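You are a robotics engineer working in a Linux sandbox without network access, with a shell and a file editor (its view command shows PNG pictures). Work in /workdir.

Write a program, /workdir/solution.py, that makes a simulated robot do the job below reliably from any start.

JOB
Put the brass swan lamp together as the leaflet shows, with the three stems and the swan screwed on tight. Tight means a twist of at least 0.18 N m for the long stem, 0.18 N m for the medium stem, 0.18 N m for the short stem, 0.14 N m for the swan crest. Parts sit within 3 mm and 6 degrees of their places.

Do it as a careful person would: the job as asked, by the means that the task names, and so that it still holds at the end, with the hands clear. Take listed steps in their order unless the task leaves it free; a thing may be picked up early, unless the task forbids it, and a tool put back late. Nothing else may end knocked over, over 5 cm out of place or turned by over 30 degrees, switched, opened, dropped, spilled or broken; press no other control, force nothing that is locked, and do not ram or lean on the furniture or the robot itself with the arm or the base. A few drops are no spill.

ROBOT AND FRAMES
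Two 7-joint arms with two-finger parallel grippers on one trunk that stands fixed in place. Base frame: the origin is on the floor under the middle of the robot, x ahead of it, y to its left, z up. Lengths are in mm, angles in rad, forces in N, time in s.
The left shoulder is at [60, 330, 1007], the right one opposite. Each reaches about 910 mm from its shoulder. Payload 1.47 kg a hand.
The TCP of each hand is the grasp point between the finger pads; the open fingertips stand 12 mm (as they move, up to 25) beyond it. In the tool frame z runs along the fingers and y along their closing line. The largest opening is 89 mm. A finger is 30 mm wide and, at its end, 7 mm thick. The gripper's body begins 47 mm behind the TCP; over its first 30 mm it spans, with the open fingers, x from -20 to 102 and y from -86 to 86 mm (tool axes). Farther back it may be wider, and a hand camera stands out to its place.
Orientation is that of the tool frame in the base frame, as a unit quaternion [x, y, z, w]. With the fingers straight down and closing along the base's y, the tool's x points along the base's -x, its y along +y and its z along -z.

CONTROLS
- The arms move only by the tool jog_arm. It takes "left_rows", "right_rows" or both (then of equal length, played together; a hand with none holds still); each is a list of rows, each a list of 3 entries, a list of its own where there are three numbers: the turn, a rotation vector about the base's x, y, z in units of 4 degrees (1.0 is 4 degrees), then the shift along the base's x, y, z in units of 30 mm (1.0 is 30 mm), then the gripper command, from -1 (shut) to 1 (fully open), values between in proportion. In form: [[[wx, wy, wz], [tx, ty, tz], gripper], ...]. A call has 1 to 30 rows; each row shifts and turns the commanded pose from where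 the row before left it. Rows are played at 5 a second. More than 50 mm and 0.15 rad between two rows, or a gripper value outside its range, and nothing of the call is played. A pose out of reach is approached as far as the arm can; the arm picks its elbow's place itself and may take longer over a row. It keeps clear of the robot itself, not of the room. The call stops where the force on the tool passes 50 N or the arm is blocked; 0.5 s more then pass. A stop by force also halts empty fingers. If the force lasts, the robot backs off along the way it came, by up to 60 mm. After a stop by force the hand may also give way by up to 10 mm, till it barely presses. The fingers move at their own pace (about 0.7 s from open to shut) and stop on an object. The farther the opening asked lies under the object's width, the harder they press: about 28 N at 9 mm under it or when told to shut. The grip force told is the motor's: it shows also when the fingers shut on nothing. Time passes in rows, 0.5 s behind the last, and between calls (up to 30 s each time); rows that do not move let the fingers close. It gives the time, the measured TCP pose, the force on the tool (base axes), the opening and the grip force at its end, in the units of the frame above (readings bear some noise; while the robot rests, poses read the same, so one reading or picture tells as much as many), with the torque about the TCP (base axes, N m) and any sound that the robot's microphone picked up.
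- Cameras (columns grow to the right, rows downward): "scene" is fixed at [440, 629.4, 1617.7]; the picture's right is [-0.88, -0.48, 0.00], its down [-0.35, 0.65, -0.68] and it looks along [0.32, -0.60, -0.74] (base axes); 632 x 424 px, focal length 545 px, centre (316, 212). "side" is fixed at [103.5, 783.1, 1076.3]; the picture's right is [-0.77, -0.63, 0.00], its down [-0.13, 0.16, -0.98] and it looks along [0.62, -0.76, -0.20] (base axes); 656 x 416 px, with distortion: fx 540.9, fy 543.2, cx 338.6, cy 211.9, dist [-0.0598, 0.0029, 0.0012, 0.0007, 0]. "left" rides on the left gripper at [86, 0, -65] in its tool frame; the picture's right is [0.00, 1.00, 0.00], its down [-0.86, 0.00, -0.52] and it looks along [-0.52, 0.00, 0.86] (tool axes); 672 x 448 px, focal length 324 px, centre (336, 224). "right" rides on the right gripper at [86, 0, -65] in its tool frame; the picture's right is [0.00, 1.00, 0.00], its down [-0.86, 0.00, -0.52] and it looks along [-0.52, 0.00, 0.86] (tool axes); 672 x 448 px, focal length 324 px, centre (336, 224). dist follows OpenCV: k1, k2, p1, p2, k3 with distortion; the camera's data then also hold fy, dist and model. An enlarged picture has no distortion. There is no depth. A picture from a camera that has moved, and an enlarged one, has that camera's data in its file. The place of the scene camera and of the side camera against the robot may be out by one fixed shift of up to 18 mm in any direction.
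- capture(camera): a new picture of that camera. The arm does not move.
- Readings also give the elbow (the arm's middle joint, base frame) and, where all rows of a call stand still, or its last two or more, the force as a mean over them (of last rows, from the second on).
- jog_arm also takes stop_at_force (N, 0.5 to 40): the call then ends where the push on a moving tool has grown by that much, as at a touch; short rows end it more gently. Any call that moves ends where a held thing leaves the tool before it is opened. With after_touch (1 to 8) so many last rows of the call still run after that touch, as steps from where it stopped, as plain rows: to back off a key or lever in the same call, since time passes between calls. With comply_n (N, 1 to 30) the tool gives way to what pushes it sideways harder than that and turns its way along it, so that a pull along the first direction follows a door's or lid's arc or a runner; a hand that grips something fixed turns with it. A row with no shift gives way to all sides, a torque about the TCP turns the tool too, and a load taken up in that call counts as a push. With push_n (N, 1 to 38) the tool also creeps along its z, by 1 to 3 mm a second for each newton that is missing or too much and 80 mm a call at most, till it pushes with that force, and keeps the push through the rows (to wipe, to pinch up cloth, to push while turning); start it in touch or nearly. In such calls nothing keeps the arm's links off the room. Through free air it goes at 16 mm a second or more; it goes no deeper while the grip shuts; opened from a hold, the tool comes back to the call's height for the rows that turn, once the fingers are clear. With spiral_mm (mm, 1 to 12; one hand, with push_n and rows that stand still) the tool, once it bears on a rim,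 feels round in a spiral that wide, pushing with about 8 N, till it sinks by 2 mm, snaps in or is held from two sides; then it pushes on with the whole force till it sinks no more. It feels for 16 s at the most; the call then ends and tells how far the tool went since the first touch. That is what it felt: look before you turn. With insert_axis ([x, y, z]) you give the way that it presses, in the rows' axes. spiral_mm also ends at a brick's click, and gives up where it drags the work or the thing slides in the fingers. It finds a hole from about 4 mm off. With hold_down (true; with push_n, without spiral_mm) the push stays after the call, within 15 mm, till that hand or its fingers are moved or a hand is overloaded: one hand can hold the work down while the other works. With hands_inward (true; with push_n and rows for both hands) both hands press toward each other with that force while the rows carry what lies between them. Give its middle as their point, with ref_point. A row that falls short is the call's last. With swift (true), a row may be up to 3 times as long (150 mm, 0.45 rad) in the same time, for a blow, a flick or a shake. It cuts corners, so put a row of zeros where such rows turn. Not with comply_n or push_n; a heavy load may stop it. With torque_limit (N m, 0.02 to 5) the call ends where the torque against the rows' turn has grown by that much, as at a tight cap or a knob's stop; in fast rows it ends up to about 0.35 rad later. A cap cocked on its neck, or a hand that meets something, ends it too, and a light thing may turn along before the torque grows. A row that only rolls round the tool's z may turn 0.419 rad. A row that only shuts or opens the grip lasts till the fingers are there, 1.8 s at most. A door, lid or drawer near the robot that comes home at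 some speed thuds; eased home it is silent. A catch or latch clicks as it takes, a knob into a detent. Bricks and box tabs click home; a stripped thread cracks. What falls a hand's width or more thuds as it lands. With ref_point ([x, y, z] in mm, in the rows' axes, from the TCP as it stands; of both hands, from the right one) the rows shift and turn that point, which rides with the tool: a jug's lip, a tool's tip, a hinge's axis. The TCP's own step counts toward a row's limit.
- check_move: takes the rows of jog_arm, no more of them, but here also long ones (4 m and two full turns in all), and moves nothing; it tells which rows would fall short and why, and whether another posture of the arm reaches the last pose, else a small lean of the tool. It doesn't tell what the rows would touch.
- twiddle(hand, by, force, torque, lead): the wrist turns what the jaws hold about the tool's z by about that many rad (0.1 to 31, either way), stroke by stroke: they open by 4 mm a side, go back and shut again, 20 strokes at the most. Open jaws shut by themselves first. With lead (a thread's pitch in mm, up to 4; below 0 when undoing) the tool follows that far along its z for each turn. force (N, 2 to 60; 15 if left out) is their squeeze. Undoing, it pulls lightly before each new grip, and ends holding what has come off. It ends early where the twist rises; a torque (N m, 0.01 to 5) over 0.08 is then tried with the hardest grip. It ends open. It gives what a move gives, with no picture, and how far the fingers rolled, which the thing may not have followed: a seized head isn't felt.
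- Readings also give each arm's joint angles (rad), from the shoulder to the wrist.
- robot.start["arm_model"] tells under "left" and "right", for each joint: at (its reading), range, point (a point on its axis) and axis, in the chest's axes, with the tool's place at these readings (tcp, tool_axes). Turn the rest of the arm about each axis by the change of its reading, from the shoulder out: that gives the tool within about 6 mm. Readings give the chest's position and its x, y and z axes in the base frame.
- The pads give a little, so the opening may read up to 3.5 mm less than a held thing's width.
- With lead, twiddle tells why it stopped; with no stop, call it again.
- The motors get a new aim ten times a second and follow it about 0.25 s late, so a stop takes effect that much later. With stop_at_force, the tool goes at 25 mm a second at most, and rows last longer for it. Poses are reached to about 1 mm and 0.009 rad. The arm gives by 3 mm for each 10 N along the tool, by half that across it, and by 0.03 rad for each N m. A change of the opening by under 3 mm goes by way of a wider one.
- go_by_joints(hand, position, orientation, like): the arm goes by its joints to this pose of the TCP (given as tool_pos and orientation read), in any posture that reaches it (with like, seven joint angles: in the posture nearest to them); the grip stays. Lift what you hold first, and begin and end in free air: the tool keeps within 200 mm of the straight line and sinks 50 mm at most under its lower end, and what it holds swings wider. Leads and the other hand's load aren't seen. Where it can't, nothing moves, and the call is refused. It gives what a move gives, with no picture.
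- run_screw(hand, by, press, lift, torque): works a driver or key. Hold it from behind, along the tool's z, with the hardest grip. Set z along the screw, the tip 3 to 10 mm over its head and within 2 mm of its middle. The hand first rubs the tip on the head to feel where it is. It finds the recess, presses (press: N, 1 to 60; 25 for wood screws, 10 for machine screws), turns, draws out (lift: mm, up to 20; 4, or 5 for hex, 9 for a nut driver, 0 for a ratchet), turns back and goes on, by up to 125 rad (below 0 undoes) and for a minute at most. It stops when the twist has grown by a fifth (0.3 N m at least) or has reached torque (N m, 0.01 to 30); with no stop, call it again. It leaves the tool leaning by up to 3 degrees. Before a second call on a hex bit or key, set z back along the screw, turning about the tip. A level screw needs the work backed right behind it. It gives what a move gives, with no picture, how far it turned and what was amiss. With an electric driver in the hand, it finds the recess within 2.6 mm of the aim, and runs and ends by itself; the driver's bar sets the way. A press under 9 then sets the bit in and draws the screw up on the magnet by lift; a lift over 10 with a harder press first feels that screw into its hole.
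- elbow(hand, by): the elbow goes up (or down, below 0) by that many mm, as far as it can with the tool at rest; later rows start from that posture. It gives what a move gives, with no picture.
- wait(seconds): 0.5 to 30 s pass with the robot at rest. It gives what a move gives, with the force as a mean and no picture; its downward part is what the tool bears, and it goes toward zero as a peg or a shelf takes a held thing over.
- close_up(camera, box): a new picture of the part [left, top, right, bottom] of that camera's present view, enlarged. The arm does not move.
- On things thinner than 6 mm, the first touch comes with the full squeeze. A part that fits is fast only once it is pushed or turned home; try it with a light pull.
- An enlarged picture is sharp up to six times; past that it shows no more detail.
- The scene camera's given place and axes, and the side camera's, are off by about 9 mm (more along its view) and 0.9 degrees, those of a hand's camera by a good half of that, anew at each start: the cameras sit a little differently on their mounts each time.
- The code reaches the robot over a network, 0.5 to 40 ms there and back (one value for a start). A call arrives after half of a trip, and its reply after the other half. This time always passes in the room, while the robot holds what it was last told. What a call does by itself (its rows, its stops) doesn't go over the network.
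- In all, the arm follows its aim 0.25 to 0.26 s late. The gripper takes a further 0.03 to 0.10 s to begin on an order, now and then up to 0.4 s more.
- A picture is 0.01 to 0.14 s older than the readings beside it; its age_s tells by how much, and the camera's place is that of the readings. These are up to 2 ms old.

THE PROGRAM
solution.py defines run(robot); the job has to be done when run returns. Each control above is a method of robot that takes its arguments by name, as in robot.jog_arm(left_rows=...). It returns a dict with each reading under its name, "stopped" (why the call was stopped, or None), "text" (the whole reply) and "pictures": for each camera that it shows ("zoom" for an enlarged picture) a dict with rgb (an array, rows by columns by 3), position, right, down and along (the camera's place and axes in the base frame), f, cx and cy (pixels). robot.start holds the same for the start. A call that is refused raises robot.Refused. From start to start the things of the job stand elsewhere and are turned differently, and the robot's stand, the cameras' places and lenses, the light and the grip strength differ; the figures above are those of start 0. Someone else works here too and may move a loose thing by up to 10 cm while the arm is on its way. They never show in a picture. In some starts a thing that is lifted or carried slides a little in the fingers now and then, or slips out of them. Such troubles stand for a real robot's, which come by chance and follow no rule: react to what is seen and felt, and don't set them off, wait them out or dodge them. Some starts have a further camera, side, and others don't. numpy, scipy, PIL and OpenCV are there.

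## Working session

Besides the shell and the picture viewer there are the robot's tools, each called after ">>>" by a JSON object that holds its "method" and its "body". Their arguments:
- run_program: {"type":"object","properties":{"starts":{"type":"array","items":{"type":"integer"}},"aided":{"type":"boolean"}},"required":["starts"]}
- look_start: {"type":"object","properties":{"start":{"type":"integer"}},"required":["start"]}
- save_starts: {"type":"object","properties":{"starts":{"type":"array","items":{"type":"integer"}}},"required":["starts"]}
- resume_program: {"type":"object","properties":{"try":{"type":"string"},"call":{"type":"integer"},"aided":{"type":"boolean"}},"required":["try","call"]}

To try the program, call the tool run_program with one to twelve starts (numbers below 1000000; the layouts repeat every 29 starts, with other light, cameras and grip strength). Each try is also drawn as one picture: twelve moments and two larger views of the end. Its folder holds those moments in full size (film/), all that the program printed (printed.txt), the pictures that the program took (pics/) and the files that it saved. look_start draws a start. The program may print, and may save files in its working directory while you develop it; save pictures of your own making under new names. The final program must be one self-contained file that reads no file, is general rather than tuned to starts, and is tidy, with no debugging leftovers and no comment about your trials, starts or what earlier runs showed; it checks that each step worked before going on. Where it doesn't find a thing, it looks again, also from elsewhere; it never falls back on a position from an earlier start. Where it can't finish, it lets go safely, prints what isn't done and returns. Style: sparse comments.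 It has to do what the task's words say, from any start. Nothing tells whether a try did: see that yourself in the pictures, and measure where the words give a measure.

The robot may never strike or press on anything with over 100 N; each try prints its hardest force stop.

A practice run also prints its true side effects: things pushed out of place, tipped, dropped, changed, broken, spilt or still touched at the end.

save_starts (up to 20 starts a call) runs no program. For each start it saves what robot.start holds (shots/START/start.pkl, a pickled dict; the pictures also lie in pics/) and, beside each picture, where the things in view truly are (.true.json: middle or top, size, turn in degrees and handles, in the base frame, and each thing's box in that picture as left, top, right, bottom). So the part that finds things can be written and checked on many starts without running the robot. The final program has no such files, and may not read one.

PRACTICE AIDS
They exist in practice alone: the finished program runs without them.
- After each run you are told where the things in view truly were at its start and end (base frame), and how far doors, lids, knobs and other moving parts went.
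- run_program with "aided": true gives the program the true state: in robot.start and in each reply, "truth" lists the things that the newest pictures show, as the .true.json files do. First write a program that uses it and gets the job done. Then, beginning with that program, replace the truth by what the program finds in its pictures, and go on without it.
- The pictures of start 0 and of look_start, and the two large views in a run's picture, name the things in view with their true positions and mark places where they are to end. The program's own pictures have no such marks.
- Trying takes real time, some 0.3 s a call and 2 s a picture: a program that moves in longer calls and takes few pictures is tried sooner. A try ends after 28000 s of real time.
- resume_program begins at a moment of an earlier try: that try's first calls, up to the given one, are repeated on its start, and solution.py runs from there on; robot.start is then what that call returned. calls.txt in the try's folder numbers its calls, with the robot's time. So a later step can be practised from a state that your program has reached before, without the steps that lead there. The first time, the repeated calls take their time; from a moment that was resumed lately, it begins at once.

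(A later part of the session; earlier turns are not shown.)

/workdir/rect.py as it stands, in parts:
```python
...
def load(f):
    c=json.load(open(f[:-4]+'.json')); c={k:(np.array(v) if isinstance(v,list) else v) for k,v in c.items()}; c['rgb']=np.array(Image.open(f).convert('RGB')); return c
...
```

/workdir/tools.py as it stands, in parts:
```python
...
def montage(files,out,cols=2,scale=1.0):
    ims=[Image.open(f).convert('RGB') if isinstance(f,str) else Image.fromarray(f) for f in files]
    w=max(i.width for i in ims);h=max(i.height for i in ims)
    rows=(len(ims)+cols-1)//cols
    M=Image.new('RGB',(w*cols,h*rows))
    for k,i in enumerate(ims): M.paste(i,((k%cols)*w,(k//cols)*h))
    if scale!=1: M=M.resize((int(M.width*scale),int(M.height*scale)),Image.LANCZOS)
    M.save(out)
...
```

>>> {"method": "run_program", "body": {"starts": [0,14,13,24], "aided": true}}

```text
start 0: the program ran to its end; ended at 219 s after 108 calls; force stops 0; side effects: none; picture: runs/009_start0/film.png
truly, at the start (base frame, mm): lamp foot middle [559.0, -68.0, 789.0], turned 38.0 degrees; drip dish middle [750.0, 151.0, 767.0], turned -90.0 degrees; lotus collar middle [615.0, 241.0, 764.0], turned -90.0 degrees; five-spout oil bowl middle [744.0, -219.0, 769.0], turned -90.0 degrees; long stem middle [628.0, 104.0, 806.0], turned 76.0 degrees; medium stem middle [707.0, 44.0, 801.0], turned 103.0 degrees; short stem middle [783.0, -303.0, 779.0], turned -90.0 degrees; swan crest middle [550.0, -293.0, 785.0], turned 155.0 degrees; green felt board middle [685.0, -29.0, 753.0], turned -90.0 degrees
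truly, at the end (base frame, mm): lamp foot middle [559.0, -68.0, 789.0], turned 38.0 degrees; drip dish middle [750.0, 151.0, 767.0], turned -90.0 degrees; lotus collar middle [615.0, 241.0, 764.0], turned -90.0 degrees; five-spout oil bowl middle [744.0, -219.0, 769.0], turned -90.0 degrees; long stem middle [628.0, 104.0, 806.0], turned 76.0 degrees; medium stem middle [707.0, 44.0, 801.0], turned 103.0 degrees; short stem middle [783.0, -303.0, 779.0], turned -90.0 degrees; swan crest middle [550.0, -293.0, 785.0], turned 155.0 degrees
park [-0.106, -0.522, -0.476, 2.271, 0.272, 1.4, 1.421] 1.87
True [0.497, -0.347, -0.141, 2.321, -0.195, 0.89, -1.806] 1.23
True [0.487, 0.147, -0.101, 1.63, 0.019, 1.367, -1.19] 1.96
True [0.36, -0.086, -0.257, 2.314, 0.276, 0.504, -1.686] 1.62
True [0.372, 0.328, -0.246, 1.388, 0.08, 1.435, 0.129] 3.32
True [0.843, 0.283, -0.414, 1.74, -0.255, 1.325, 2.091] 5.21
True [0.485, 0.024, -0.641, 1.782, 0.016, 1.34, 1.405] 4.56
park [0.278, -0.688, -0.737, 2.293, 0.061, 1.353, 1.646] 4.43
True [0.066, 0.012, -0.215, 1.787, 0.002, 1.344, 1.421] 1.72
True [0.414, 0.262, 0.077, 1.737, -0.382, 1.353, 2.183] 1.08
True [0.042, 0.328, 0.171, 1.395, -0.058, 1.424, 0.209] 2.97
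True [-0.077, -0.086, 0.178, 2.313, 0.335, 0.517, -1.724] 4.66
True [0.066, 0.145, 0.358, 1.639, -0.051, 1.363, -1.145] 4.32
True [0.063, -0.344, 0.255, 2.311, -0.007, 0.885, -1.95] 5.05
park [-0.852, -0.438, 0.112, 2.243, 0.518, 1.522, 1.162] 1.87
park [-0.258, -0.494, -0.354, 2.271, 0.332, 1.415, 1.358] 1.87
park [-0.581, -0.45, -0.106, 2.26, 0.445, 1.468, 1.246] 1.87
park [-2.738, 0.766, 2.327, 2.281, -0.033, 1.354, 1.733] 1.86
park [-2.73, 0.761, 2.323, 2.279, -0.033, 1.354, 1.726] 1.87
park [1.742, 0.529, -2.616, 2.232, 0.679, 1.662, 0.988] 4.41
park [1.864, 0.508, -2.709, 2.239, 0.653, 1.625, 1.025] 4.41
park [1.627, 0.571, -2.543, 2.218, 0.723, 1.709, 0.946] 4.41
park [1.66, 0.557, -2.571, 2.218, 0.707, 1.7, 0.953] 4.4

start 14: the program ran to its end; ended at 47 s after 29 calls; force stops 0; side effects: none; picture: runs/009_start14/film.png
truly, at the start (base frame, mm): lamp foot middle [491.0, 113.0, 789.0], turned 33.0 degrees; drip dish middle [600.0, 304.0, 767.0], turned -89.0 degrees; lotus collar middle [464.0, 392.0, 764.0], turned -89.0 degrees; five-spout oil bowl middle [599.0, -66.0, 769.0], turned -89.0 degrees; long stem middle [675.0, 183.0, 806.0], turned 24.0 degrees; medium stem middle [658.0, 56.0, 801.0], turned 94.0 degrees; short stem middle [336.0, -87.0, 752.0], turned 89.0 degrees; swan crest middle [329.0, -142.0, 748.0], turned 80.0 degrees; green felt board middle [537.0, 123.0, 753.0], turned -89.0 degrees
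truly, at the end (base frame, mm): lamp foot middle [491.0, 113.0, 789.0], turned 33.0 degrees; drip dish middle [600.0, 304.0, 767.0], turned -89.0 degrees; lotus collar middle [464.0, 392.0, 764.0], turned -89.0 degrees; five-spout oil bowl middle [599.0, -66.0, 769.0], turned -89.0 degrees; long stem middle [675.0, 183.0, 806.0], turned 24.0 degrees; medium stem middle [658.0, 56.0, 801.0], turned 94.0 degrees; short stem middle [336.0, -87.0, 752.0], turned 89.0 degrees; swan crest middle [329.0, -142.0, 748.0], turned 80.0 degrees
park [-0.597, -0.447, -0.089, 2.258, 0.449, 1.48, 1.241] 1.87
park [1.426, 0.663, -2.421, 2.208, 0.799, 1.799, 0.86] 4.42
park [-1.496, -0.557, 0.595, 2.213, 0.709, 1.695, 0.96] 1.86

start 13: the program ran to its end; ended at 48 s after 29 calls; force stops 0; side effects: none; picture: runs/009_start13/film.png
truly, at the start (base frame, mm): lamp foot middle [571.0, 79.0, 789.0], turned -90.0 degrees; drip dish middle [586.0, 259.0, 767.0], turned -90.0 degrees; lotus collar middle [452.0, 349.0, 764.0], turned -90.0 degrees; five-spout oil bowl middle [581.0, -111.0, 769.0], turned -90.0 degrees; long stem middle [535.0, -25.0, 806.0], turned 2.0 degrees; medium stem middle [371.0, -25.0, 801.0], turned 162.0 degrees; short stem middle [497.0, -270.0, 779.0], turned -169.0 degrees; swan crest middle [363.0, -207.0, 785.0], turned -105.0 degrees; green felt board middle [521.0, 79.0, 753.0], turned -90.0 degrees
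truly, at the end (base frame, mm): lamp foot middle [571.0, 79.0, 789.0], turned -90.0 degrees; drip dish middle [586.0, 259.0, 767.0], turned -90.0 degrees; lotus collar middle [452.0, 349.0, 764.0], turned -90.0 degrees; five-spout oil bowl middle [581.0, -111.0, 769.0], turned -90.0 degrees; long stem middle [535.0, -25.0, 806.0], turned 2.0 degrees; medium stem middle [371.0, -25.0, 801.0], turned 162.0 degrees; short stem middle [497.0, -270.0, 779.0], turned -169.0 degrees; swan crest middle [363.0, -207.0, 785.0], turned -105.0 degrees
park [-0.368, -0.464, -0.274, 2.26, 0.375, 1.438, 1.318] 1.87
park [0.248, -0.648, -0.726, 2.267, 0.087, 1.361, 1.604] 4.42
park [-1.133, -0.469, 0.333, 2.236, 0.604, 1.581, 1.079] 1.87

start 24: the program ran to its end; ended at 47 s after 29 calls; force stops 0; side effects: none; picture: runs/009_start24/film.png
truly, at the start (base frame, mm): lamp foot middle [625.0, 64.0, 789.0], turned 90.0 degrees; drip dish middle [676.0, 211.0, 767.0], turned -89.0 degrees; lotus collar middle [540.0, 299.0, 764.0], turned -89.0 degrees; five-spout oil bowl middle [676.0, -159.0, 769.0], turned -89.0 degrees; long stem middle [468.0, 101.0, 806.0], turned 125.0 degrees; medium stem middle [618.0, -277.0, 801.0], turned -75.0 degrees; short stem middle [493.0, 7.0, 779.0], turned 161.0 degrees; swan crest middle [775.0, -28.0, 785.0], turned -149.0 degrees; green felt board middle [614.0, 30.0, 753.0], turned -89.0 degrees
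truly, at the end (base frame, mm): lamp foot middle [625.0, 64.0, 789.0], turned 90.0 degrees; drip dish middle [676.0, 211.0, 767.0], turned -89.0 degrees; lotus collar middle [540.0, 299.0, 764.0], turned -89.0 degrees; five-spout oil bowl middle [676.0, -159.0, 769.0], turned -89.0 degrees; long stem middle [468.0, 101.0, 806.0], turned 125.0 degrees; medium stem middle [618.0, -277.0, 801.0], turned -75.0 degrees; short stem middle [493.0, 7.0, 779.0], turned 161.0 degrees; swan crest middle [775.0, -28.0, 785.0], turned -149.0 degrees
park [-0.588, -0.445, -0.098, 2.257, 0.449, 1.473, 1.244] 1.87
park [0.559, -0.876, -0.89, 2.274, -0.161, 1.374, 1.85] 4.41
park [-1.487, -0.553, 0.586, 2.217, 0.712, 1.691, 0.963] 1.86
```

```bash
cd /workdir && ls && cat build.sh && wc -l src/* && cat src/a_models.py
```

```text
__pycache__
base.py
build.sh
core.py
pics
rect.py
runs
shots
solution.py
src
start0
t_survey.py
tmp
tools.py
#!/bin/bash
# usage: build.sh [extra files...]
cd /workdir; cat src/[a-e]_*.py "$@" > solution.py; cat src/[a-e]_*.py > core.py; python3 -m py_compile solution.py
  186 src/a_models.py
  154 src/b_vision.py
  163 src/c_arm.py
  503 total
"""Assembles the brass swan lamp.

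The hand cameras are calibrated on the parts themselves. Parts are found by
fitting their outlines, set on the stud below by sight and feel, and screwed
down to a measured twist. Lengths are in mm, angles in rad.
"""
import itertools

import cv2
import numpy as np
from scipy.optimize import least_squares
from scipy.spatial.transform import Rotation

UP = np.array([0.0, 0.0, 1.0])
TURN = 2 * np.pi

FOOT, DISH, LONG, COLLAR = "lamp foot", "drip dish", "long stem", "lotus collar"
MEDIUM, BOWL, SHORT, SWAN = "medium stem", "oil bowl", "short stem", "swan crest"
ORDER = [FOOT, DISH, LONG, COLLAR, MEDIUM, BOWL, SHORT, SWAN]

STUD_RADIUS, HOLE_RADIUS = 3.65, 4.25
PITCH, THREAD_DEPTH = 1.25, 5.0


class Trouble(Exception):
    """A step did not work; the scene has to be looked at again."""


# ---------------------------------------------------------------- geometry

def norm(v):
    return float(np.linalg.norm(v))


def unit(v):
    return np.asarray(v, float) / max(norm(v), 1e-9)


def wrap(angle, period=TURN):
    return (angle + period / 2) % period - period / 2


def rotation(vector):
    return Rotation.from_rotvec(vector).as_matrix()


def rotvec(matrix):
    return Rotation.from_matrix(matrix).as_rotvec()


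def heading(angle):
    return np.array([np.cos(angle), np.sin(angle), 0.0])


def bearing(v):
    return float(np.arctan2(v[1], v[0]))


def swing(a, b):
    """Rotation vector of the shortest turn from unit vector a to b."""
    axis = np.cross(a, b)
    return unit(axis) * np.arctan2(norm(axis), a @ b)


class Pose:
    def __init__(self, pos, rot=None):
        self.pos = np.array(pos, float)
        self.rot = np.eye(3) if rot is None else rot

    def __matmul__(self, other):
        return Pose(self.apply(other.pos), self.rot @ other.rot)

    def apply(self, points):
        return np.asarray(points, float) @ self.rot.T + self.pos

    def inverse(self):
        return Pose(-self.pos @ self.rot, self.rot.T)

    def shifted(self, by):
        return Pose(self.pos + by, self.rot)

    @property
    def tilt(self):
        return norm(swing(UP, self.rot[:, 2]))


# ---------------------------------------------------------------- the parts

def ring(radius, z, count=48):
    a = np.arange(count) * TURN / count
    radius *= 1 + (np.pi / count) ** 2 / 3
    return np.c_[radius * np.cos(a), radius * np.sin(a), np.full(count, float(z))]


def turned(*profiles, count=48):
    """One convex piece for each convex list of (radius, height)."""
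    return [np.vstack([ring(r, z, count) for r, z in profile]) for profile in profiles]


def stud(low, high):
    return turned([(STUD_RADIUS, low), (STUD_RADIUS, high - 1.8), (2.7, high)], count=24)


def ball(centre, radii, count=8):
    a = np.linspace(0.1, np.pi - 0.1, count)
    return np.vstack([ring(np.sin(b), np.cos(b), 2 * count) for b in a]) * radii + centre


def around(piece, times):
    return [piece @ rotation(UP * TURN * k / times).T for k in range(times)]


def swan_pieces():
    neck = [(11, 26, 3.8), (16, 33, 3.5), (13, 45, 3.2), (17, 49, 3.6), (27, 43, 0.4)]
    tail = [[(-8, 27), (-22, 38), (-24, 46), (-8, 36)], [(-8, 30), (-20, 42), (-20, 53), (-8, 40)],
            [(-8, 30), (-17, 46), (-11, 54), (-8, 42)], [(-8, 30), (-10, 46), (-3, 46), (-3, 30)]]
    joints = [ball([x, 0, z], r, 6) for x, z, r in neck]
    return (turned([(13.5, 0), (13.5, 12), (7, 16)]) + [ball([0, 0, 23], [15, 8, 9], 12)]
            + [np.vstack(pair) for pair in zip(joints, joints[1:])]
            + [np.array([(x, y, z) for x, z in feather for y in (-2.0, 2.0)]) for feather in tail])


class Shape:
    """A part in its own frame: the origin is the middle of its underside."""

    def __init__(self, pieces, rise, width, band, hole=False, screwed=False):
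        self.pieces = pieces
        self.rise = rise          # height of the face that carries the next part
        self.width = width        # diameter of the band that the fingers hold
        self.band = band          # that band's lower and upper height
        self.hole = ring(HOLE_RADIUS, rise, 40) if hole else None
        self.screwed = screwed
        corners = np.vstack(pieces)
        self.height = corners[:, 2].max()
        self.radius = np.hypot(corners[:, 0], corners[:, 1]).max()
        self.middle = UP * self.height / 2
        inner = [p + (p.mean(0) - p) * [k, k, m] for p in pieces for k in (0, .25, .5, .75) for m in (k, 1)]
        cloud = np.vstack(inner)
        self.cloud = cloud[np.unique(np.round(cloud / 5), axis=0, return_index=True)[1]]


SHAPES = {
    FOOT: Shape(turned([(69, 0), (70, 1), (70, 4), (62, 10)], [(44, 19), (21, 31)],
                       [(19, 31), (20.5, 33), (19, 35)], count=96)
                + turned([(62, 10), (43, 19)]) + stud(35, 62), 35, 7.3, (35, 54)),
    DISH: Shape(turned([(46, 0), (53, 3), (58, 8.5), (58, 9)], count=96)
                + turned([(13, 2), (13, 17), (12, 18)]), 18, 26, (2.5, 18), hole=True),
    LONG: Shape(turned([(17, 0), (17, 12), (11, 15)], [(11, 15), (10, 21)],
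                       [(10, 21), (15.3, 29), (17.1, 35.5), (14.5, 44), (9.5, 52)], [(9.5, 52), (9, 60)],
                       [(9, 60), (15, 64), (15, 75)]) + stud(75, 96), 75, 30, (64, 75), screwed=True),
    COLLAR: Shape(turned([(23.5, 0), (23.5, 9), (8, 12)], count=24)
                  + around(turned([(9, 0), (9, 9)], count=24)[0] + [16, 0, 0], 12), 12, 48, (0, 9), hole=True),
    MEDIUM: Shape(turned([(14, 0), (14, 12), (9, 15)], [(9, 15), (8, 24)], [(8, 24), (12.5, 29), (8, 34)],
                         [(8, 34), (8, 42)], [(8, 42), (14, 46), (14, 55)]) + stud(55, 86),
                  55, 28, (46, 55), screwed=True),
    BOWL: Shape(turned([(24, 0), (35, 5), (45, 16)], count=60) + turned([(13, 4), (13, 21), (12, 22)])
                + around(np.array([(0, -56, 17), (11, -43.5, 16), (-11, -43.5, 16), (0, -36, 5)], float), 5),
                22, 26, (5.5, 22), hole=True),
    SHORT: Shape(turned([(13, 0), (13, 12), (8, 15)], [(8, 15), (7, 22)], [(7, 22), (11, 26), (11, 34)])
                 + stud(34, 43), 34, 22, (26, 34), screwed=True),
    SWAN: Shape(swan_pieces(), 54, 27, (0, 12), screwed=True),
}


def finger_reach(opening):
    """How far the fingertips stand beyond the TCP."""
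    return float(np.interp(opening, [0, 20, 35, 50, 70, 89], [24.6, 25.1, 24.5, 22.9, 18.5, 12.1]))


def hand_boxes(opening):
    """The hand as boxes (low corner, high corner) in the tool frame; the first six are the fingers."""
    half, tip = opening / 2, finger_reach(opening)
    boxes = []
    for wide, thick, back, front in ((15, 7.5, tip - 13, tip), (15, 15, tip - 40, tip - 11), (19, 42, -60, tip - 34)):
        boxes += [[(-wide, half, back), (wide, half + thick, front)],
                  [(-wide, -half - thick, back), (wide, -half, front)]]
    boxes += [[(-20, -62, -80), (20, 62, -47)], [(-40, -55, -150), (40, 55, -77)],
              [(66, -18, -88), (103, 18, -47)], [(30, -8, -118), (80, 8, -66)],
              [(-68, -25, -170), (0, 25, -115)], [(-46, -46, -300), (46, 46, -150)]]
    return np.array(boxes, float)


def box_corners(boxes):
    pick = np.array(list(itertools.product((0, 1), repeat=3)))
    return boxes[:, pick, np.arange(3)]
```

```bash
cd /workdir && cat src/b_vision.py
```

```text
# ---------------------------------------------------------------- vision

def camera_pose(picture):
    axes = np.array([picture["right"], picture["down"], picture["along"]], float).T
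    return Pose(picture["position"], Rotation.from_matrix(axes).as_matrix())


def sample(image, pixels, outside=0.0):
    grid = np.clip(pixels, -9999, 9999).astype(np.float32).reshape(-1, pixels.shape[-2], 2)
    values = cv2.remap(image, grid, None, cv2.INTER_LINEAR, borderValue=outside)
    return values.reshape(pixels.shape[:-1] + image.shape[2:])


def paint(canvas, pixels):
    hull = cv2.convexHull(np.round(np.clip(pixels, -2e4, 2e4) * 16).astype(np.int32))
    cv2.fillConvexPoly(canvas, hull, 1, shift=4)


class Camera:
    def __init__(self, pose, lens):
        self.pose, self.f = pose, lens["f"]
        self.centre = np.array([lens["cx"], lens["cy"]]) - 0.5
        self.size = np.array(lens["rgb"].shape[1::-1])

    def depth(self, points):
        return np.maximum((points - self.pose.pos) @ self.pose.rot[:, 2], 5.0)

    def project(self, points):
        local = (points - self.pose.pos) @ self.pose.rot
        return self.centre + self.f * local[..., :2] / np.maximum(local[..., 2:], 5.0)


class View(Camera):
    """A picture with its colours sorted and the robot's own solids blanked out."""

    def __init__(self, picture, mount, solids):
        self.given, self.solids = camera_pose(picture), solids
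        super().__init__(self.given, picture)
        self.rgb = cv2.GaussianBlur(np.float32(picture["rgb"]), (0, 0), 0.6)
        red, green, blue = np.moveaxis(np.log(self.rgb + 4), 2, 0)
        warm, yellow = red - green, green - blue
        lit = np.clip((self.rgb[..., 1] - 12) / 12, 0, 1)
        glint = np.clip((self.rgb[..., 0] - 215) / 40, 0, 1)
        score = np.minimum(yellow - 1.1 * warm - 0.2, yellow - 0.42 + 0.7 * np.clip(warm + 0.1, 0, 0.2))
        self.brass = np.clip(0.5 + (score + 0.45 * glint) / 0.2, 0, 1) * lit
        self.felt = np.float32((warm < -0.04) & (yellow < 0.42))
        self.wood = np.float32((warm > 0.08) & (score < -0.05))
        self.remount(mount)

    def remount(self, mount):
        self.pose = self.given @ mount
        self.open = 1 - self.cover(self.solids, 2 + self.f / 150)

    def cover(self, solids, grow):
        canvas = np.zeros(self.rgb.shape[:2], np.uint8)
        for solid in solids:
            paint(canvas, self.project(solid))
        return np.float32(cv2.dilate(canvas, np.ones((2 * int(grow) + 1,) * 2, np.uint8)))


def outline(view, pieces, count=220):
    """Points on the silhouette of convex pieces, with outward normals in the picture."""
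    flat = [view.project(piece) for piece in pieces]
    every = np.vstack(flat)
    low, extent = every.min(0), np.ptp(every, axis=0).max()
    scale = 380 / extent
    canvas = np.zeros((400, 400), np.uint8)
    points, normals = [], []
    for piece, pixels in zip(pieces, flat):
        paint(canvas, (pixels - low) * scale + 10)
        hull = cv2.convexHull(np.float32(pixels), returnPoints=False)[:, 0]
        after = np.append(hull[1:], hull[0])
        edges = pixels[after] - pixels[hull]
        lengths = np.hypot(edges[:, 0], edges[:, 1]) + 1e-9
        ends = np.cumsum(lengths)
        marks = np.arange(0.0, ends[-1], 3.2 * extent / count)
        k = np.searchsorted(ends, marks)
        back = ((ends[k] - marks) / lengths[k])[:, None]
        points.append(piece[hull[k]] * back + piece[after[k]] * (1 - back))
        normals.append(edges[k, ::-1] * [1, -1] / lengths[k, None])
    points, normals = np.vstack(points), np.vstack(normals)
    probe = np.clip(np.round((view.project(points) - low) * scale + 10 + 2.2 * normals), 0, 399).astype(int)
    outer = canvas[probe[:, 1], probe[:, 0]] == 0
    return points[outer], normals[outer]


def hole_outline(view, rim):
    pixels = view.project(rim)
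    along = np.roll(pixels, -1, 0) - np.roll(pixels, 1, 0)
    normals = along[:, ::-1] * [1, -1] / (np.hypot(along[:, 0], along[:, 1])[:, None] + 1e-9)
    return rim, normals * np.sign(np.sum(normals * (pixels - pixels.mean(0))))


def find_edges(view, points, normals, reach, hole=False):
    """For the points in sight: themselves, their normals in space, the way (mm) to an edge, its strength."""
    pixels = view.project(points)
    seen = sample(view.open, pixels) > 0.99
    points, normals, pixels = points[seen], normals[seen], pixels[seen]
    if len(points) == 0:
        return points, points, np.zeros(0), np.zeros(0)
    per_mm = view.f / view.depth(points)
    step = np.maximum(reach * per_mm / 12, 0.4)
    ticks = np.arange(-16, 17)
    tracks = pixels[:, None] + normals[:, None] * (step[:, None] * ticks)[..., None]
    colours = sample(view.rgb, tracks)
    level = -np.log(colours[..., 1] + 12) if hole else sample(view.brass, tracks)
    sums = np.cumsum(level, axis=1)
    drop = (2 * sums[:, 4:-4] - level[:, 4:-4] - sums[:, :-8] + level[:, :-8] - sums[:, 8:]) / 4
    clear = sample(view.open, tracks) > 0.99
    drop *= clear[:, :-8] & clear[:, 8:]
    rows = np.arange(len(points))[:, None]
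    best = np.argmax(drop * (1 - 0.5 * (ticks[4:-4] / 12) ** 2), axis=1)[:, None]
    near = best + 4 + np.arange(-3, 4)
    slope = np.sum((colours[rows, near + 1] - colours[rows, near - 1]) ** 2, axis=2) ** 1.5 + 1e-6
    way = np.sum(slope * ticks[near], axis=1) / slope.sum(1) * step / per_mm
    tangent = -np.sum(normals * (pixels - view.centre), axis=1) / view.f
    return points, np.c_[normals, tangent] @ view.pose.rot.T, way, np.clip(drop[rows, best][:, 0] * 3 - 0.6, 0, 1)


def fit(views, shape, guess, reaches=(5, 3, 2, 1.2, 0.8), slack=(20, 20, 20, 0.3, 0.3, 0.5), axes=np.eye(3)):
    """Fits a shape's outline to the views. Returns its pose and the share of the outline found.

    slack is how far the pose may differ from the guess, along and about the axes.
    """
    pose, support = guess, 0.0
    stiffness = np.kron(np.eye(2), axes.T) / np.array(slack)[:, None]
    for reach in reaches:
        pivot = pose.apply(shape.middle)
        pieces = [pose.apply(piece) for piece in shape.pieces]
        found, grains = [], []
        for view in views:
            grain = view.depth(pivot) / view.f
            found.append(find_edges(view, *outline(view, pieces), reach))
            if shape.hole is not None and reach < 2.5 and grain < 0.5:
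                found.append(find_edges(view, *hole_outline(view, pose.apply(shape.hole)), reach, hole=True))
            grains += [grain] * (sum(len(edges[0]) for edges in found) - len(grains))
        points, normals, way, strength = (np.concatenate(column) for column in zip(*found))
        if len(points) < 25:
            return guess, 0.0
        grains = np.array(grains)
        slopes = np.c_[normals, np.cross(points - pivot, normals)]
        drift = np.r_[pivot - guess.apply(shape.middle), rotvec(pose.rot @ guess.rot.T)]
        prior = stiffness.T @ stiffness
        change = np.zeros(6)
        for softness in (0.6, 0.3, 0.15):
            spread = np.maximum(softness * reach, 0.5 * grains)
            weight = strength / (1 + ((way - slopes @ change) / spread) ** 2) / (0.5 + grains + reach / 4) ** 2
            change = np.linalg.solve((slopes.T * weight) @ slopes + prior, (slopes.T * weight) @ way - prior @ drift)
        rot = rotation(change[3:]) @ pose.rot
        pose = Pose(pivot + change[:3] - rot @ shape.middle, rot)
        support = float(np.mean((np.abs(way - slopes @ change) < 0.4 + 0.6 * grains) & (strength > 0.3)))
    return pose, support
```

```bash
cd /workdir && cat src/c_arm.py && cat t_survey.py && cat tools.py rect.py
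```

```text
# ---------------------------------------------------------------- the arms

WIDE_OPEN = 89.0
WRIST_BACK, WRIST_ASIDE, UPPER_ARM, FOREARM, ARM_REACH = 247.0, 76.0, 298.0, 351.0, 637.0
POINT_DOWN = np.diag([-1.0, 1.0, -1.0])


def tool_axes(yaw, lean=(0.0, 0.0)):
    """Fingers down, the camera looking toward yaw, then leant along a level vector."""
    return rotation([lean[1], -lean[0], 0]) @ rotation(UP * yaw) @ POINT_DOWN


def yaw_and_lean(rot):
    turn = swing(-UP, rot[:, 2])
    return bearing(-(rotation(-turn) @ rot)[:, 0]), np.array([-turn[1], turn[0]])


class Link:
    """The robot with its latest readings."""

    def __init__(self, robot):
        self.robot = robot
        self.state = robot.start

    def call(self, control, **arguments):
        try:
            reply = getattr(self.robot, control)(**arguments)
        except self.robot.Refused as refusal:
            raise Trouble(f"{control} was refused: {refusal}")
        if "left_tool_pos" in reply:
            self.state = reply
        return reply


class Arm:
    def __init__(self, link, name):
        self.link, self.name = link, name
        self.side = 1 if name == "left" else -1
        start = link.robot.start
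        self.shoulder = np.add(start["chest position"], start["arm_model"][name]["point"][0])
        self.lens = start["pictures"][name]
        self.camera = self.pose.inverse() @ camera_pose(self.lens)
        self.mount = Pose(np.zeros(3))
        self.asked = WIDE_OPEN
        self.load = None          # (name, pose in the tool frame) of the held part

    def reading(self, key):
        return self.link.state[f"{self.name}_{key}"]

    @property
    def pose(self):
        return Pose(self.reading("tool_pos"), Rotation.from_quat(self.reading("orientation")).as_matrix())

    @property
    def opening(self):
        return self.reading("opening")

    def outward(self, pose):
        return bearing(pose.apply(-UP * WRIST_BACK) - self.shoulder)

    def roll(self, pose):
        """The last joint's angle from the gap in its range, 0 to a full turn."""
        return (yaw_and_lean(pose.rot)[0] - self.outward(pose)) % TURN

    def roll_now(self):
        joint = np.pi + self.side * self.reading("joint angles")[6]
        return joint + wrap(self.roll(self.pose) - joint)

    def upright(self, pos, roll):
        return Pose(pos, tool_axes(bearing(pos - self.shoulder) + roll))

    def wrist(self, pose):
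        aside = rotation(swing(-UP, pose.rot[:, 2])) @ heading(self.outward(pose))
        return pose.apply(-UP * WRIST_BACK) - WRIST_ASIDE * aside

    def elbow(self, wrist):
        span = wrist - self.shoulder
        along = np.clip((UPPER_ARM ** 2 - FOREARM ** 2 + span @ span) / (2 * norm(span)), -UPPER_ARM, UPPER_ARM)
        span = unit(span)
        return self.shoulder + along * span + np.sqrt(UPPER_ARM ** 2 - along ** 2) * unit(UP - span * span[2])

    def spans(self, pose):
        span = self.wrist(pose) - self.shoulder
        return norm(span) < ARM_REACH and norm(span[:2]) > 130

    def reaches(self, pose):
        return self.spans(pose) and abs(self.roll(pose) - np.pi) < np.pi - 0.45

    def line(self, start, goal, roll, step, turn=0.135):
        """Poses from start to goal that keep the last joint within its range."""
        (yaw, lean), (_, end_lean) = yaw_and_lean(start.rot), yaw_and_lean(goal.rot)
        spin = self.roll(goal) - roll + wrap(self.outward(goal) - self.outward(start))
        shift = goal.pos - start.pos
        count = int(max(norm(shift) / step, np.hypot(spin, norm(end_lean - lean)) / turn)) + 1
        return [Pose(start.pos + shift * t, tool_axes(yaw + spin * t, lean + (end_lean - lean) * t))
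                for t in np.arange(1, count + 1) / count]

    def rows(self, poses):
        chain = [self.pose] + list(poses)
        return [[(np.degrees(rotvec(b.rot @ a.rot.T)) / 4).tolist(), ((b.pos - a.pos) / 30).tolist(),
                 2 * self.asked / WIDE_OPEN - 1] for a, b in zip(chain, chain[1:])]

    def jog(self, poses, **options):
        """Plays the poses and returns why the arm stopped, if it did."""
        rows = self.rows(poses)
        for first in range(0, len(rows), 30):
            reply = self.link.call("jog_arm", **{f"{self.name}_rows": rows[first:first + 30]}, **options)
            if reply["stopped"]:
                return reply["stopped"]
        return None

    def follow(self, poses):
        stopped = self.jog(poses)
        self.check_load()
        if stopped:
            raise Trouble(stopped)
        miss = self.pose.inverse() @ poses[-1]
        if norm(miss.pos) > 8 or norm(rotvec(miss.rot)) > 0.06:
            raise Trouble(f"the {self.name} arm fell short")

    def move(self, goal, step=40):
        self.follow(self.line(self.pose, goal, self.roll_now(), step))

    def settle(self, goal, tolerance=0.5):
        for _ in range(6):
            miss = goal.pos - self.pose.pos
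            if norm(miss[:2]) < tolerance and abs(miss[2]) < 1 and norm(rotvec(goal.rot @ self.pose.rot.T)) < 0.012:
                return
            self.move(goal)

    def slide(self, shift, step=4.0, **options):
        count = int(norm(shift) / step) + 1
        return self.jog([self.pose.shifted(shift * (k + 1) / count) for k in range(count)], **options)

    def fingers(self, opening):
        self.asked = float(opening)
        self.jog([self.pose])

    def check_load(self):
        if self.load and (self.opening < 0.6 * SHAPES[self.load[0]].width or self.reading("finger_force") < 8):
            name, self.load = self.load[0], None
            raise Trouble(f"the {name} left the fingers")

    def view_from(self, pose):
        """What the camera would frame with the tool at this pose."""
        return Camera(pose @ self.camera @ self.mount, self.lens)

    def look(self, points=None):
        """A picture from this hand, enlarged on the points if there are any."""
        size = np.array(self.lens["rgb"].shape[1::-1])
        low, high = np.zeros(2), size
        if points is not None:
            pixels = self.view_from(self.pose).project(points)
            margin = 10 + 0.1 * np.ptp(pixels, axis=0).max()
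            low, high = np.clip(pixels.min(0) - margin, 0, size - 40), np.clip(pixels.max(0) + margin, 40, size)
        if ((high - low) / size).max() > 0.85:
            picture = self.link.call("capture", camera=self.name)["pictures"][self.name]
        else:
            box = [int(v) for v in (*low, *high)]
            picture = self.link.call("close_up", camera=self.name, box=box)["pictures"]["zoom"]
        return View(picture, self.mount, self.pose.apply(box_corners(hand_boxes(self.opening)[:6])))

import pickle
SURVEY=[((480,200,1020),50,(0.3,0.0)),((540,130,1050),90,(0,0)),((570,260,960),90,(0.4,-0.2)),((620,230,1050),180,(0,0)),((540,170,960),-90,(0,0.4)),((540,400,1050),-90,(0,0))]
def run(robot):
    link=Link(robot); arms=[Arm(link,'left'),Arm(link,'right')]; log=[]; T={}
    oc=link.call
    def call(c,**k):
        r=oc(c,**k)
        for t in r.get('truth',[]): T[t['name']]=t
        if r['pictures']:
            a=arms[k['camera']=='right']; log.append(dict(tag=tag,h=a.name,pic=list(r['pictures'].values())[0],pos=a.pose.pos,rot=a.pose.rot,opening=a.opening,truth=dict(T)))
        return r
    link.call=call; tag='survey'
    for t in robot.start['truth']: T[t['name']]=t
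    for a in arms: log.append(dict(tag=tag,h=a.name,pic=a.lens,pos=a.pose.pos,rot=a.pose.rot,opening=a.opening,truth=dict(T)))
    def park(a):
        y=-a.side*1.15; a.move(Pose([370,a.side*450,1060],tool_axes(y,0.5*heading(y)))); print('park',a.reading('joint angles'),round(a.roll_now(),2))
    park(arms[1])
    for a in arms:
        a.asked=4.
        for p,y,l in SURVEY[::a.side]:
            P=Pose([p[0],a.side*p[1],p[2]],tool_axes(np.radians(y)*a.side,(l[0],l[1]*a.side)))
            try: a.move(P)
            except Trouble as e: print(e)
            if robot.start['left_tool_pos'][0]==425.3: print(a.reaches(P),a.reading('joint angles'),round(a.roll_now(),2))
            a.look()
        park(a)
    if robot.start['left_tool_pos'][0]==425.3:
        a=arms[1]; a.asked=89.
        for a,n,azs in ((arms[1],'swan crest',(65,-115)),(arms[1],'five-spout oil bowl',(50,)),(arms[1],'lamp foot',(55,)),(arms[1],'short stem',(50,)),(arms[0],'drip dish',(-60,)),(arms[0],'lotus collar',(-70,)),(arms[0],'long stem',(-50,)),(arms[0],'medium stem',(-65,))):
            a.asked=89.; tag='side '+n; C=np.array(T[n]['centre'])-[6*('bowl' in n),0,0]; sz=np.array(T[n]['size'])
            pts=np.vstack([ring(sz[0]/2,-sz[2]/2),ring(sz[0]/2,sz[2]/2)])+C
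            for az in np.radians(azs):
                R=tool_axes(az,0.8*heading(az)); cam=C-heading(az)*230; cam[2]=825
                P=Pose(cam-R@a.camera.pos,R)
                a.move(P.shifted(UP*130)); a.move(P); a.look(pts); a.move(P.shifted(UP*130))
            tag='top '+n
            for r in (np.pi/2,np.pi*1.5):
                d=(C-a.shoulder)[:2]; p=a.shoulder[:2]+unit(d)*min(norm(d),690)
                a.move(a.upright(np.r_[p,920],r)); a.look(pts)
            park(a)
    pickle.dump(log,open('log.pkl','wb'))
import sys,glob
from PIL import Image
def montage(files,out,cols=2,scale=1.0):
    ims=[Image.open(f).convert('RGB') if isinstance(f,str) else Image.fromarray(f) for f in files]
    w=max(i.width for i in ims);h=max(i.height for i in ims)
    rows=(len(ims)+cols-1)//cols
    M=Image.new('RGB',(w*cols,h*rows))
    for k,i in enumerate(ims): M.paste(i,((k%cols)*w,(k//cols)*h))
    if scale!=1: M=M.resize((int(M.width*scale),int(M.height*scale)),Image.LANCZOS)
    M.save(out)
if __name__=='__main__':
    montage(sys.argv[4:],sys.argv[1],int(sys.argv[2]),float(sys.argv[3]))
import numpy as np, json, cv2
from PIL import Image
def load(f):
    c=json.load(open(f[:-4]+'.json')); c={k:(np.array(v) if isinstance(v,list) else v) for k,v in c.items()}; c['rgb']=np.array(Image.open(f).convert('RGB')); return c
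def proj(c,P):
    d=P-c['position']; z=d@c['along']
    return np.stack([c['cx']+c['f']*(d@c['right'])/z,c['cy']+c['f']*(d@c['down'])/z],-1)
def rect(c,P,w,h0,h1,S=8):
    P=np.array(P,float); v=P-c['position']; v[2]=0; v/=np.linalg.norm(v); u=np.array([v[1],-v[0],0])
    a,b=np.meshgrid(np.arange(-w*S,w*S)/S,h1-np.arange((h1-h0)*S)/S)
    Q=P+a[...,None]*u+b[...,None]*np.array([0,0,1.])
    m=proj(c,Q).astype(np.float32)
    im=cv2.remap(c['rgb'],m[...,0],m[...,1],cv2.INTER_CUBIC)
    im=(255*(im/255.)**0.7).astype(np.uint8)
    o=im.copy()
    for x in range(-w,w):
        if x%5==0:
            cv2.line(o,((x+w)*S,0),((x+w)*S,9999),(0,255,255),1)
    for z in range(h0,h1):
        if z%5==0:
            cv2.line(o,(0,(h1-z)*S),(9999,(h1-z)*S),(0,255,255),1)
    im=(im*0.7+o*0.3).astype(np.uint8)
    for z in range(h0,h1):
        if z%10==0: cv2.putText(im,str(z),(0,(h1-z)*S),0,0.4,(255,255,255))
    for x in range(-w,w):
        if x%10==0: cv2.putText(im,str(x),((x+w)*S,12),0,0.4,(255,255,255))
    return im
```

```bash
cd /workdir && cat > tmp/v1.py <<'E'
import pickle,sys
sys.path.insert(0,'/workdir')
from tools import montage
L=pickle.load(open('runs/009_start0/log.pkl','rb'))
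for i,l in enumerate(L): print(i,l['tag'],l['h'],l['pic']['rgb'].shape,round(l['pic']['f']),l['opening'],list(l['pic'].keys()) if i==0 else '')
montage([l['pic']['rgb'] for l in L if l['tag']=='survey'][2:],'tmp/a.png',3,0.8)
for k,t in L[-1]['truth'].items(): print(t)
E
python3 tmp/v1.py
```

```text
0 survey left (448, 672, 3) 324 88.8 ['position', 'right', 'down', 'along', 'f', 'cx', 'cy', 'age_s', 'rgb']
1 survey right (448, 672, 3) 324 88.9 
2 survey left (448, 672, 3) 324 3.8 
3 survey left (448, 672, 3) 324 3.8 
4 survey left (448, 672, 3) 324 3.8 
5 survey left (448, 672, 3) 324 3.8 
6 survey left (448, 672, 3) 324 3.8 
7 survey left (448, 672, 3) 324 3.8 
8 survey right (448, 672, 3) 324 3.6 
9 survey right (448, 672, 3) 324 3.6 
10 survey right (448, 672, 3) 324 3.6 
11 survey right (448, 672, 3) 324 3.6 
12 survey right (448, 672, 3) 324 3.6 
13 survey right (448, 672, 3) 324 3.6 
14 side swan crest right (448, 672, 3) 1171 88.8 
15 side swan crest right (448, 672, 3) 1162 88.8 
16 top swan crest right (448, 672, 3) 1009 88.8 
17 top swan crest right (448, 672, 3) 1002 88.8 
18 side five-spout oil bowl right (448, 672, 3) 1100 88.8 
19 top five-spout oil bowl right (448, 672, 3) 709 88.8 
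20 top five-spout oil bowl right (448, 672, 3) 719 88.8 
21 side lamp foot right (448, 672, 3) 773 88.8 
22 top lamp foot right (448, 672, 3) 475 88.8 
23 top lamp foot right (448, 672, 3) 475 88.8 
24 side short stem right (448, 672, 3) 1482 88.8 
25 top short stem right (448, 672, 3) 1562 88.8 
26 top short stem right (448, 672, 3) 1579 88.8 
27 side drip dish left (448, 672, 3) 1000 88.6 
28 top drip dish left (448, 672, 3) 663 88.6 
29 top drip dish left (448, 672, 3) 666 88.6 
30 side lotus collar left (448, 672, 3) 2115 88.6 
31 top lotus collar left (448, 672, 3) 1358 88.6 
32 top lotus collar left (448, 672, 3) 1370 88.6 
33 side long stem left (448, 672, 3) 741 88.6 
34 top long stem left (448, 672, 3) 865 88.6 
35 top long stem left (448, 672, 3) 865 88.6 
36 side medium stem left (448, 672, 3) 830 88.6 
37 top medium stem left (448, 672, 3) 1016 88.6 
38 top medium stem left (448, 672, 3) 1016 88.6 
{'name': 'lamp foot', 'centre': [559.0, -68.0, 789.0], 'size': [140.0, 136.0, 62.0], 'yaw': 38.0, 'tilt': 0, 'foot_top_z': [758.0, 820.0]}
{'name': 'drip dish', 'centre': [750.0, 151.0, 767.0], 'size': [116.0, 110.0, 18.0], 'yaw': -90.0, 'tilt': 0, 'foot_top_z': [758.0, 776.0]}
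{'name': 'lotus collar', 'centre': [615.0, 241.0, 764.0], 'size': [50.0, 48.0, 12.0], 'yaw': -90.0, 'tilt': 0, 'foot_top_z': [758.0, 770.0]}
{'name': 'five-spout oil bowl', 'centre': [744.0, -219.0, 769.0], 'size': [105.0, 100.0, 22.0], 'yaw': -90.0, 'tilt': 0, 'foot_top_z': [758.0, 780.0]}
{'name': 'long stem', 'centre': [628.0, 104.0, 806.0], 'size': [35.0, 34.0, 96.0], 'yaw': 76.0, 'tilt': 0, 'foot_top_z': [758.0, 854.0]}
{'name': 'medium stem', 'centre': [707.0, 44.0, 801.0], 'size': [28.0, 28.0, 86.0], 'yaw': 103.0, 'tilt': 0, 'foot_top_z': [758.0, 844.0]}
{'name': 'short stem', 'centre': [783.0, -303.0, 779.0], 'size': [26.0, 26.0, 43.0], 'yaw': -90.0, 'tilt': 0, 'foot_top_z': [758.0, 801.0]}
{'name': 'swan crest', 'centre': [550.0, -293.0, 785.0], 'size': [51.0, 27.0, 54.0], 'yaw': 155.0, 'tilt': 0, 'foot_top_z': [758.0, 812.0]}
{'name': 'green felt board', 'centre': [685.0, -29.0, 753.0], 'size': [860.0, 320.0, 27.0], 'yaw': -90.0, 'tilt': 0, 'foot_top_z': [740.0, 767.0]}
{'name': 'swan lamp leaflet', 'centre': [1003.0, 233.0, 873.0], 'size': [420.0, 193.0, 265.0], 'yaw': -98.0, 'tilt': 0, 'foot_top_z': [740.0, 1005.0]}
```

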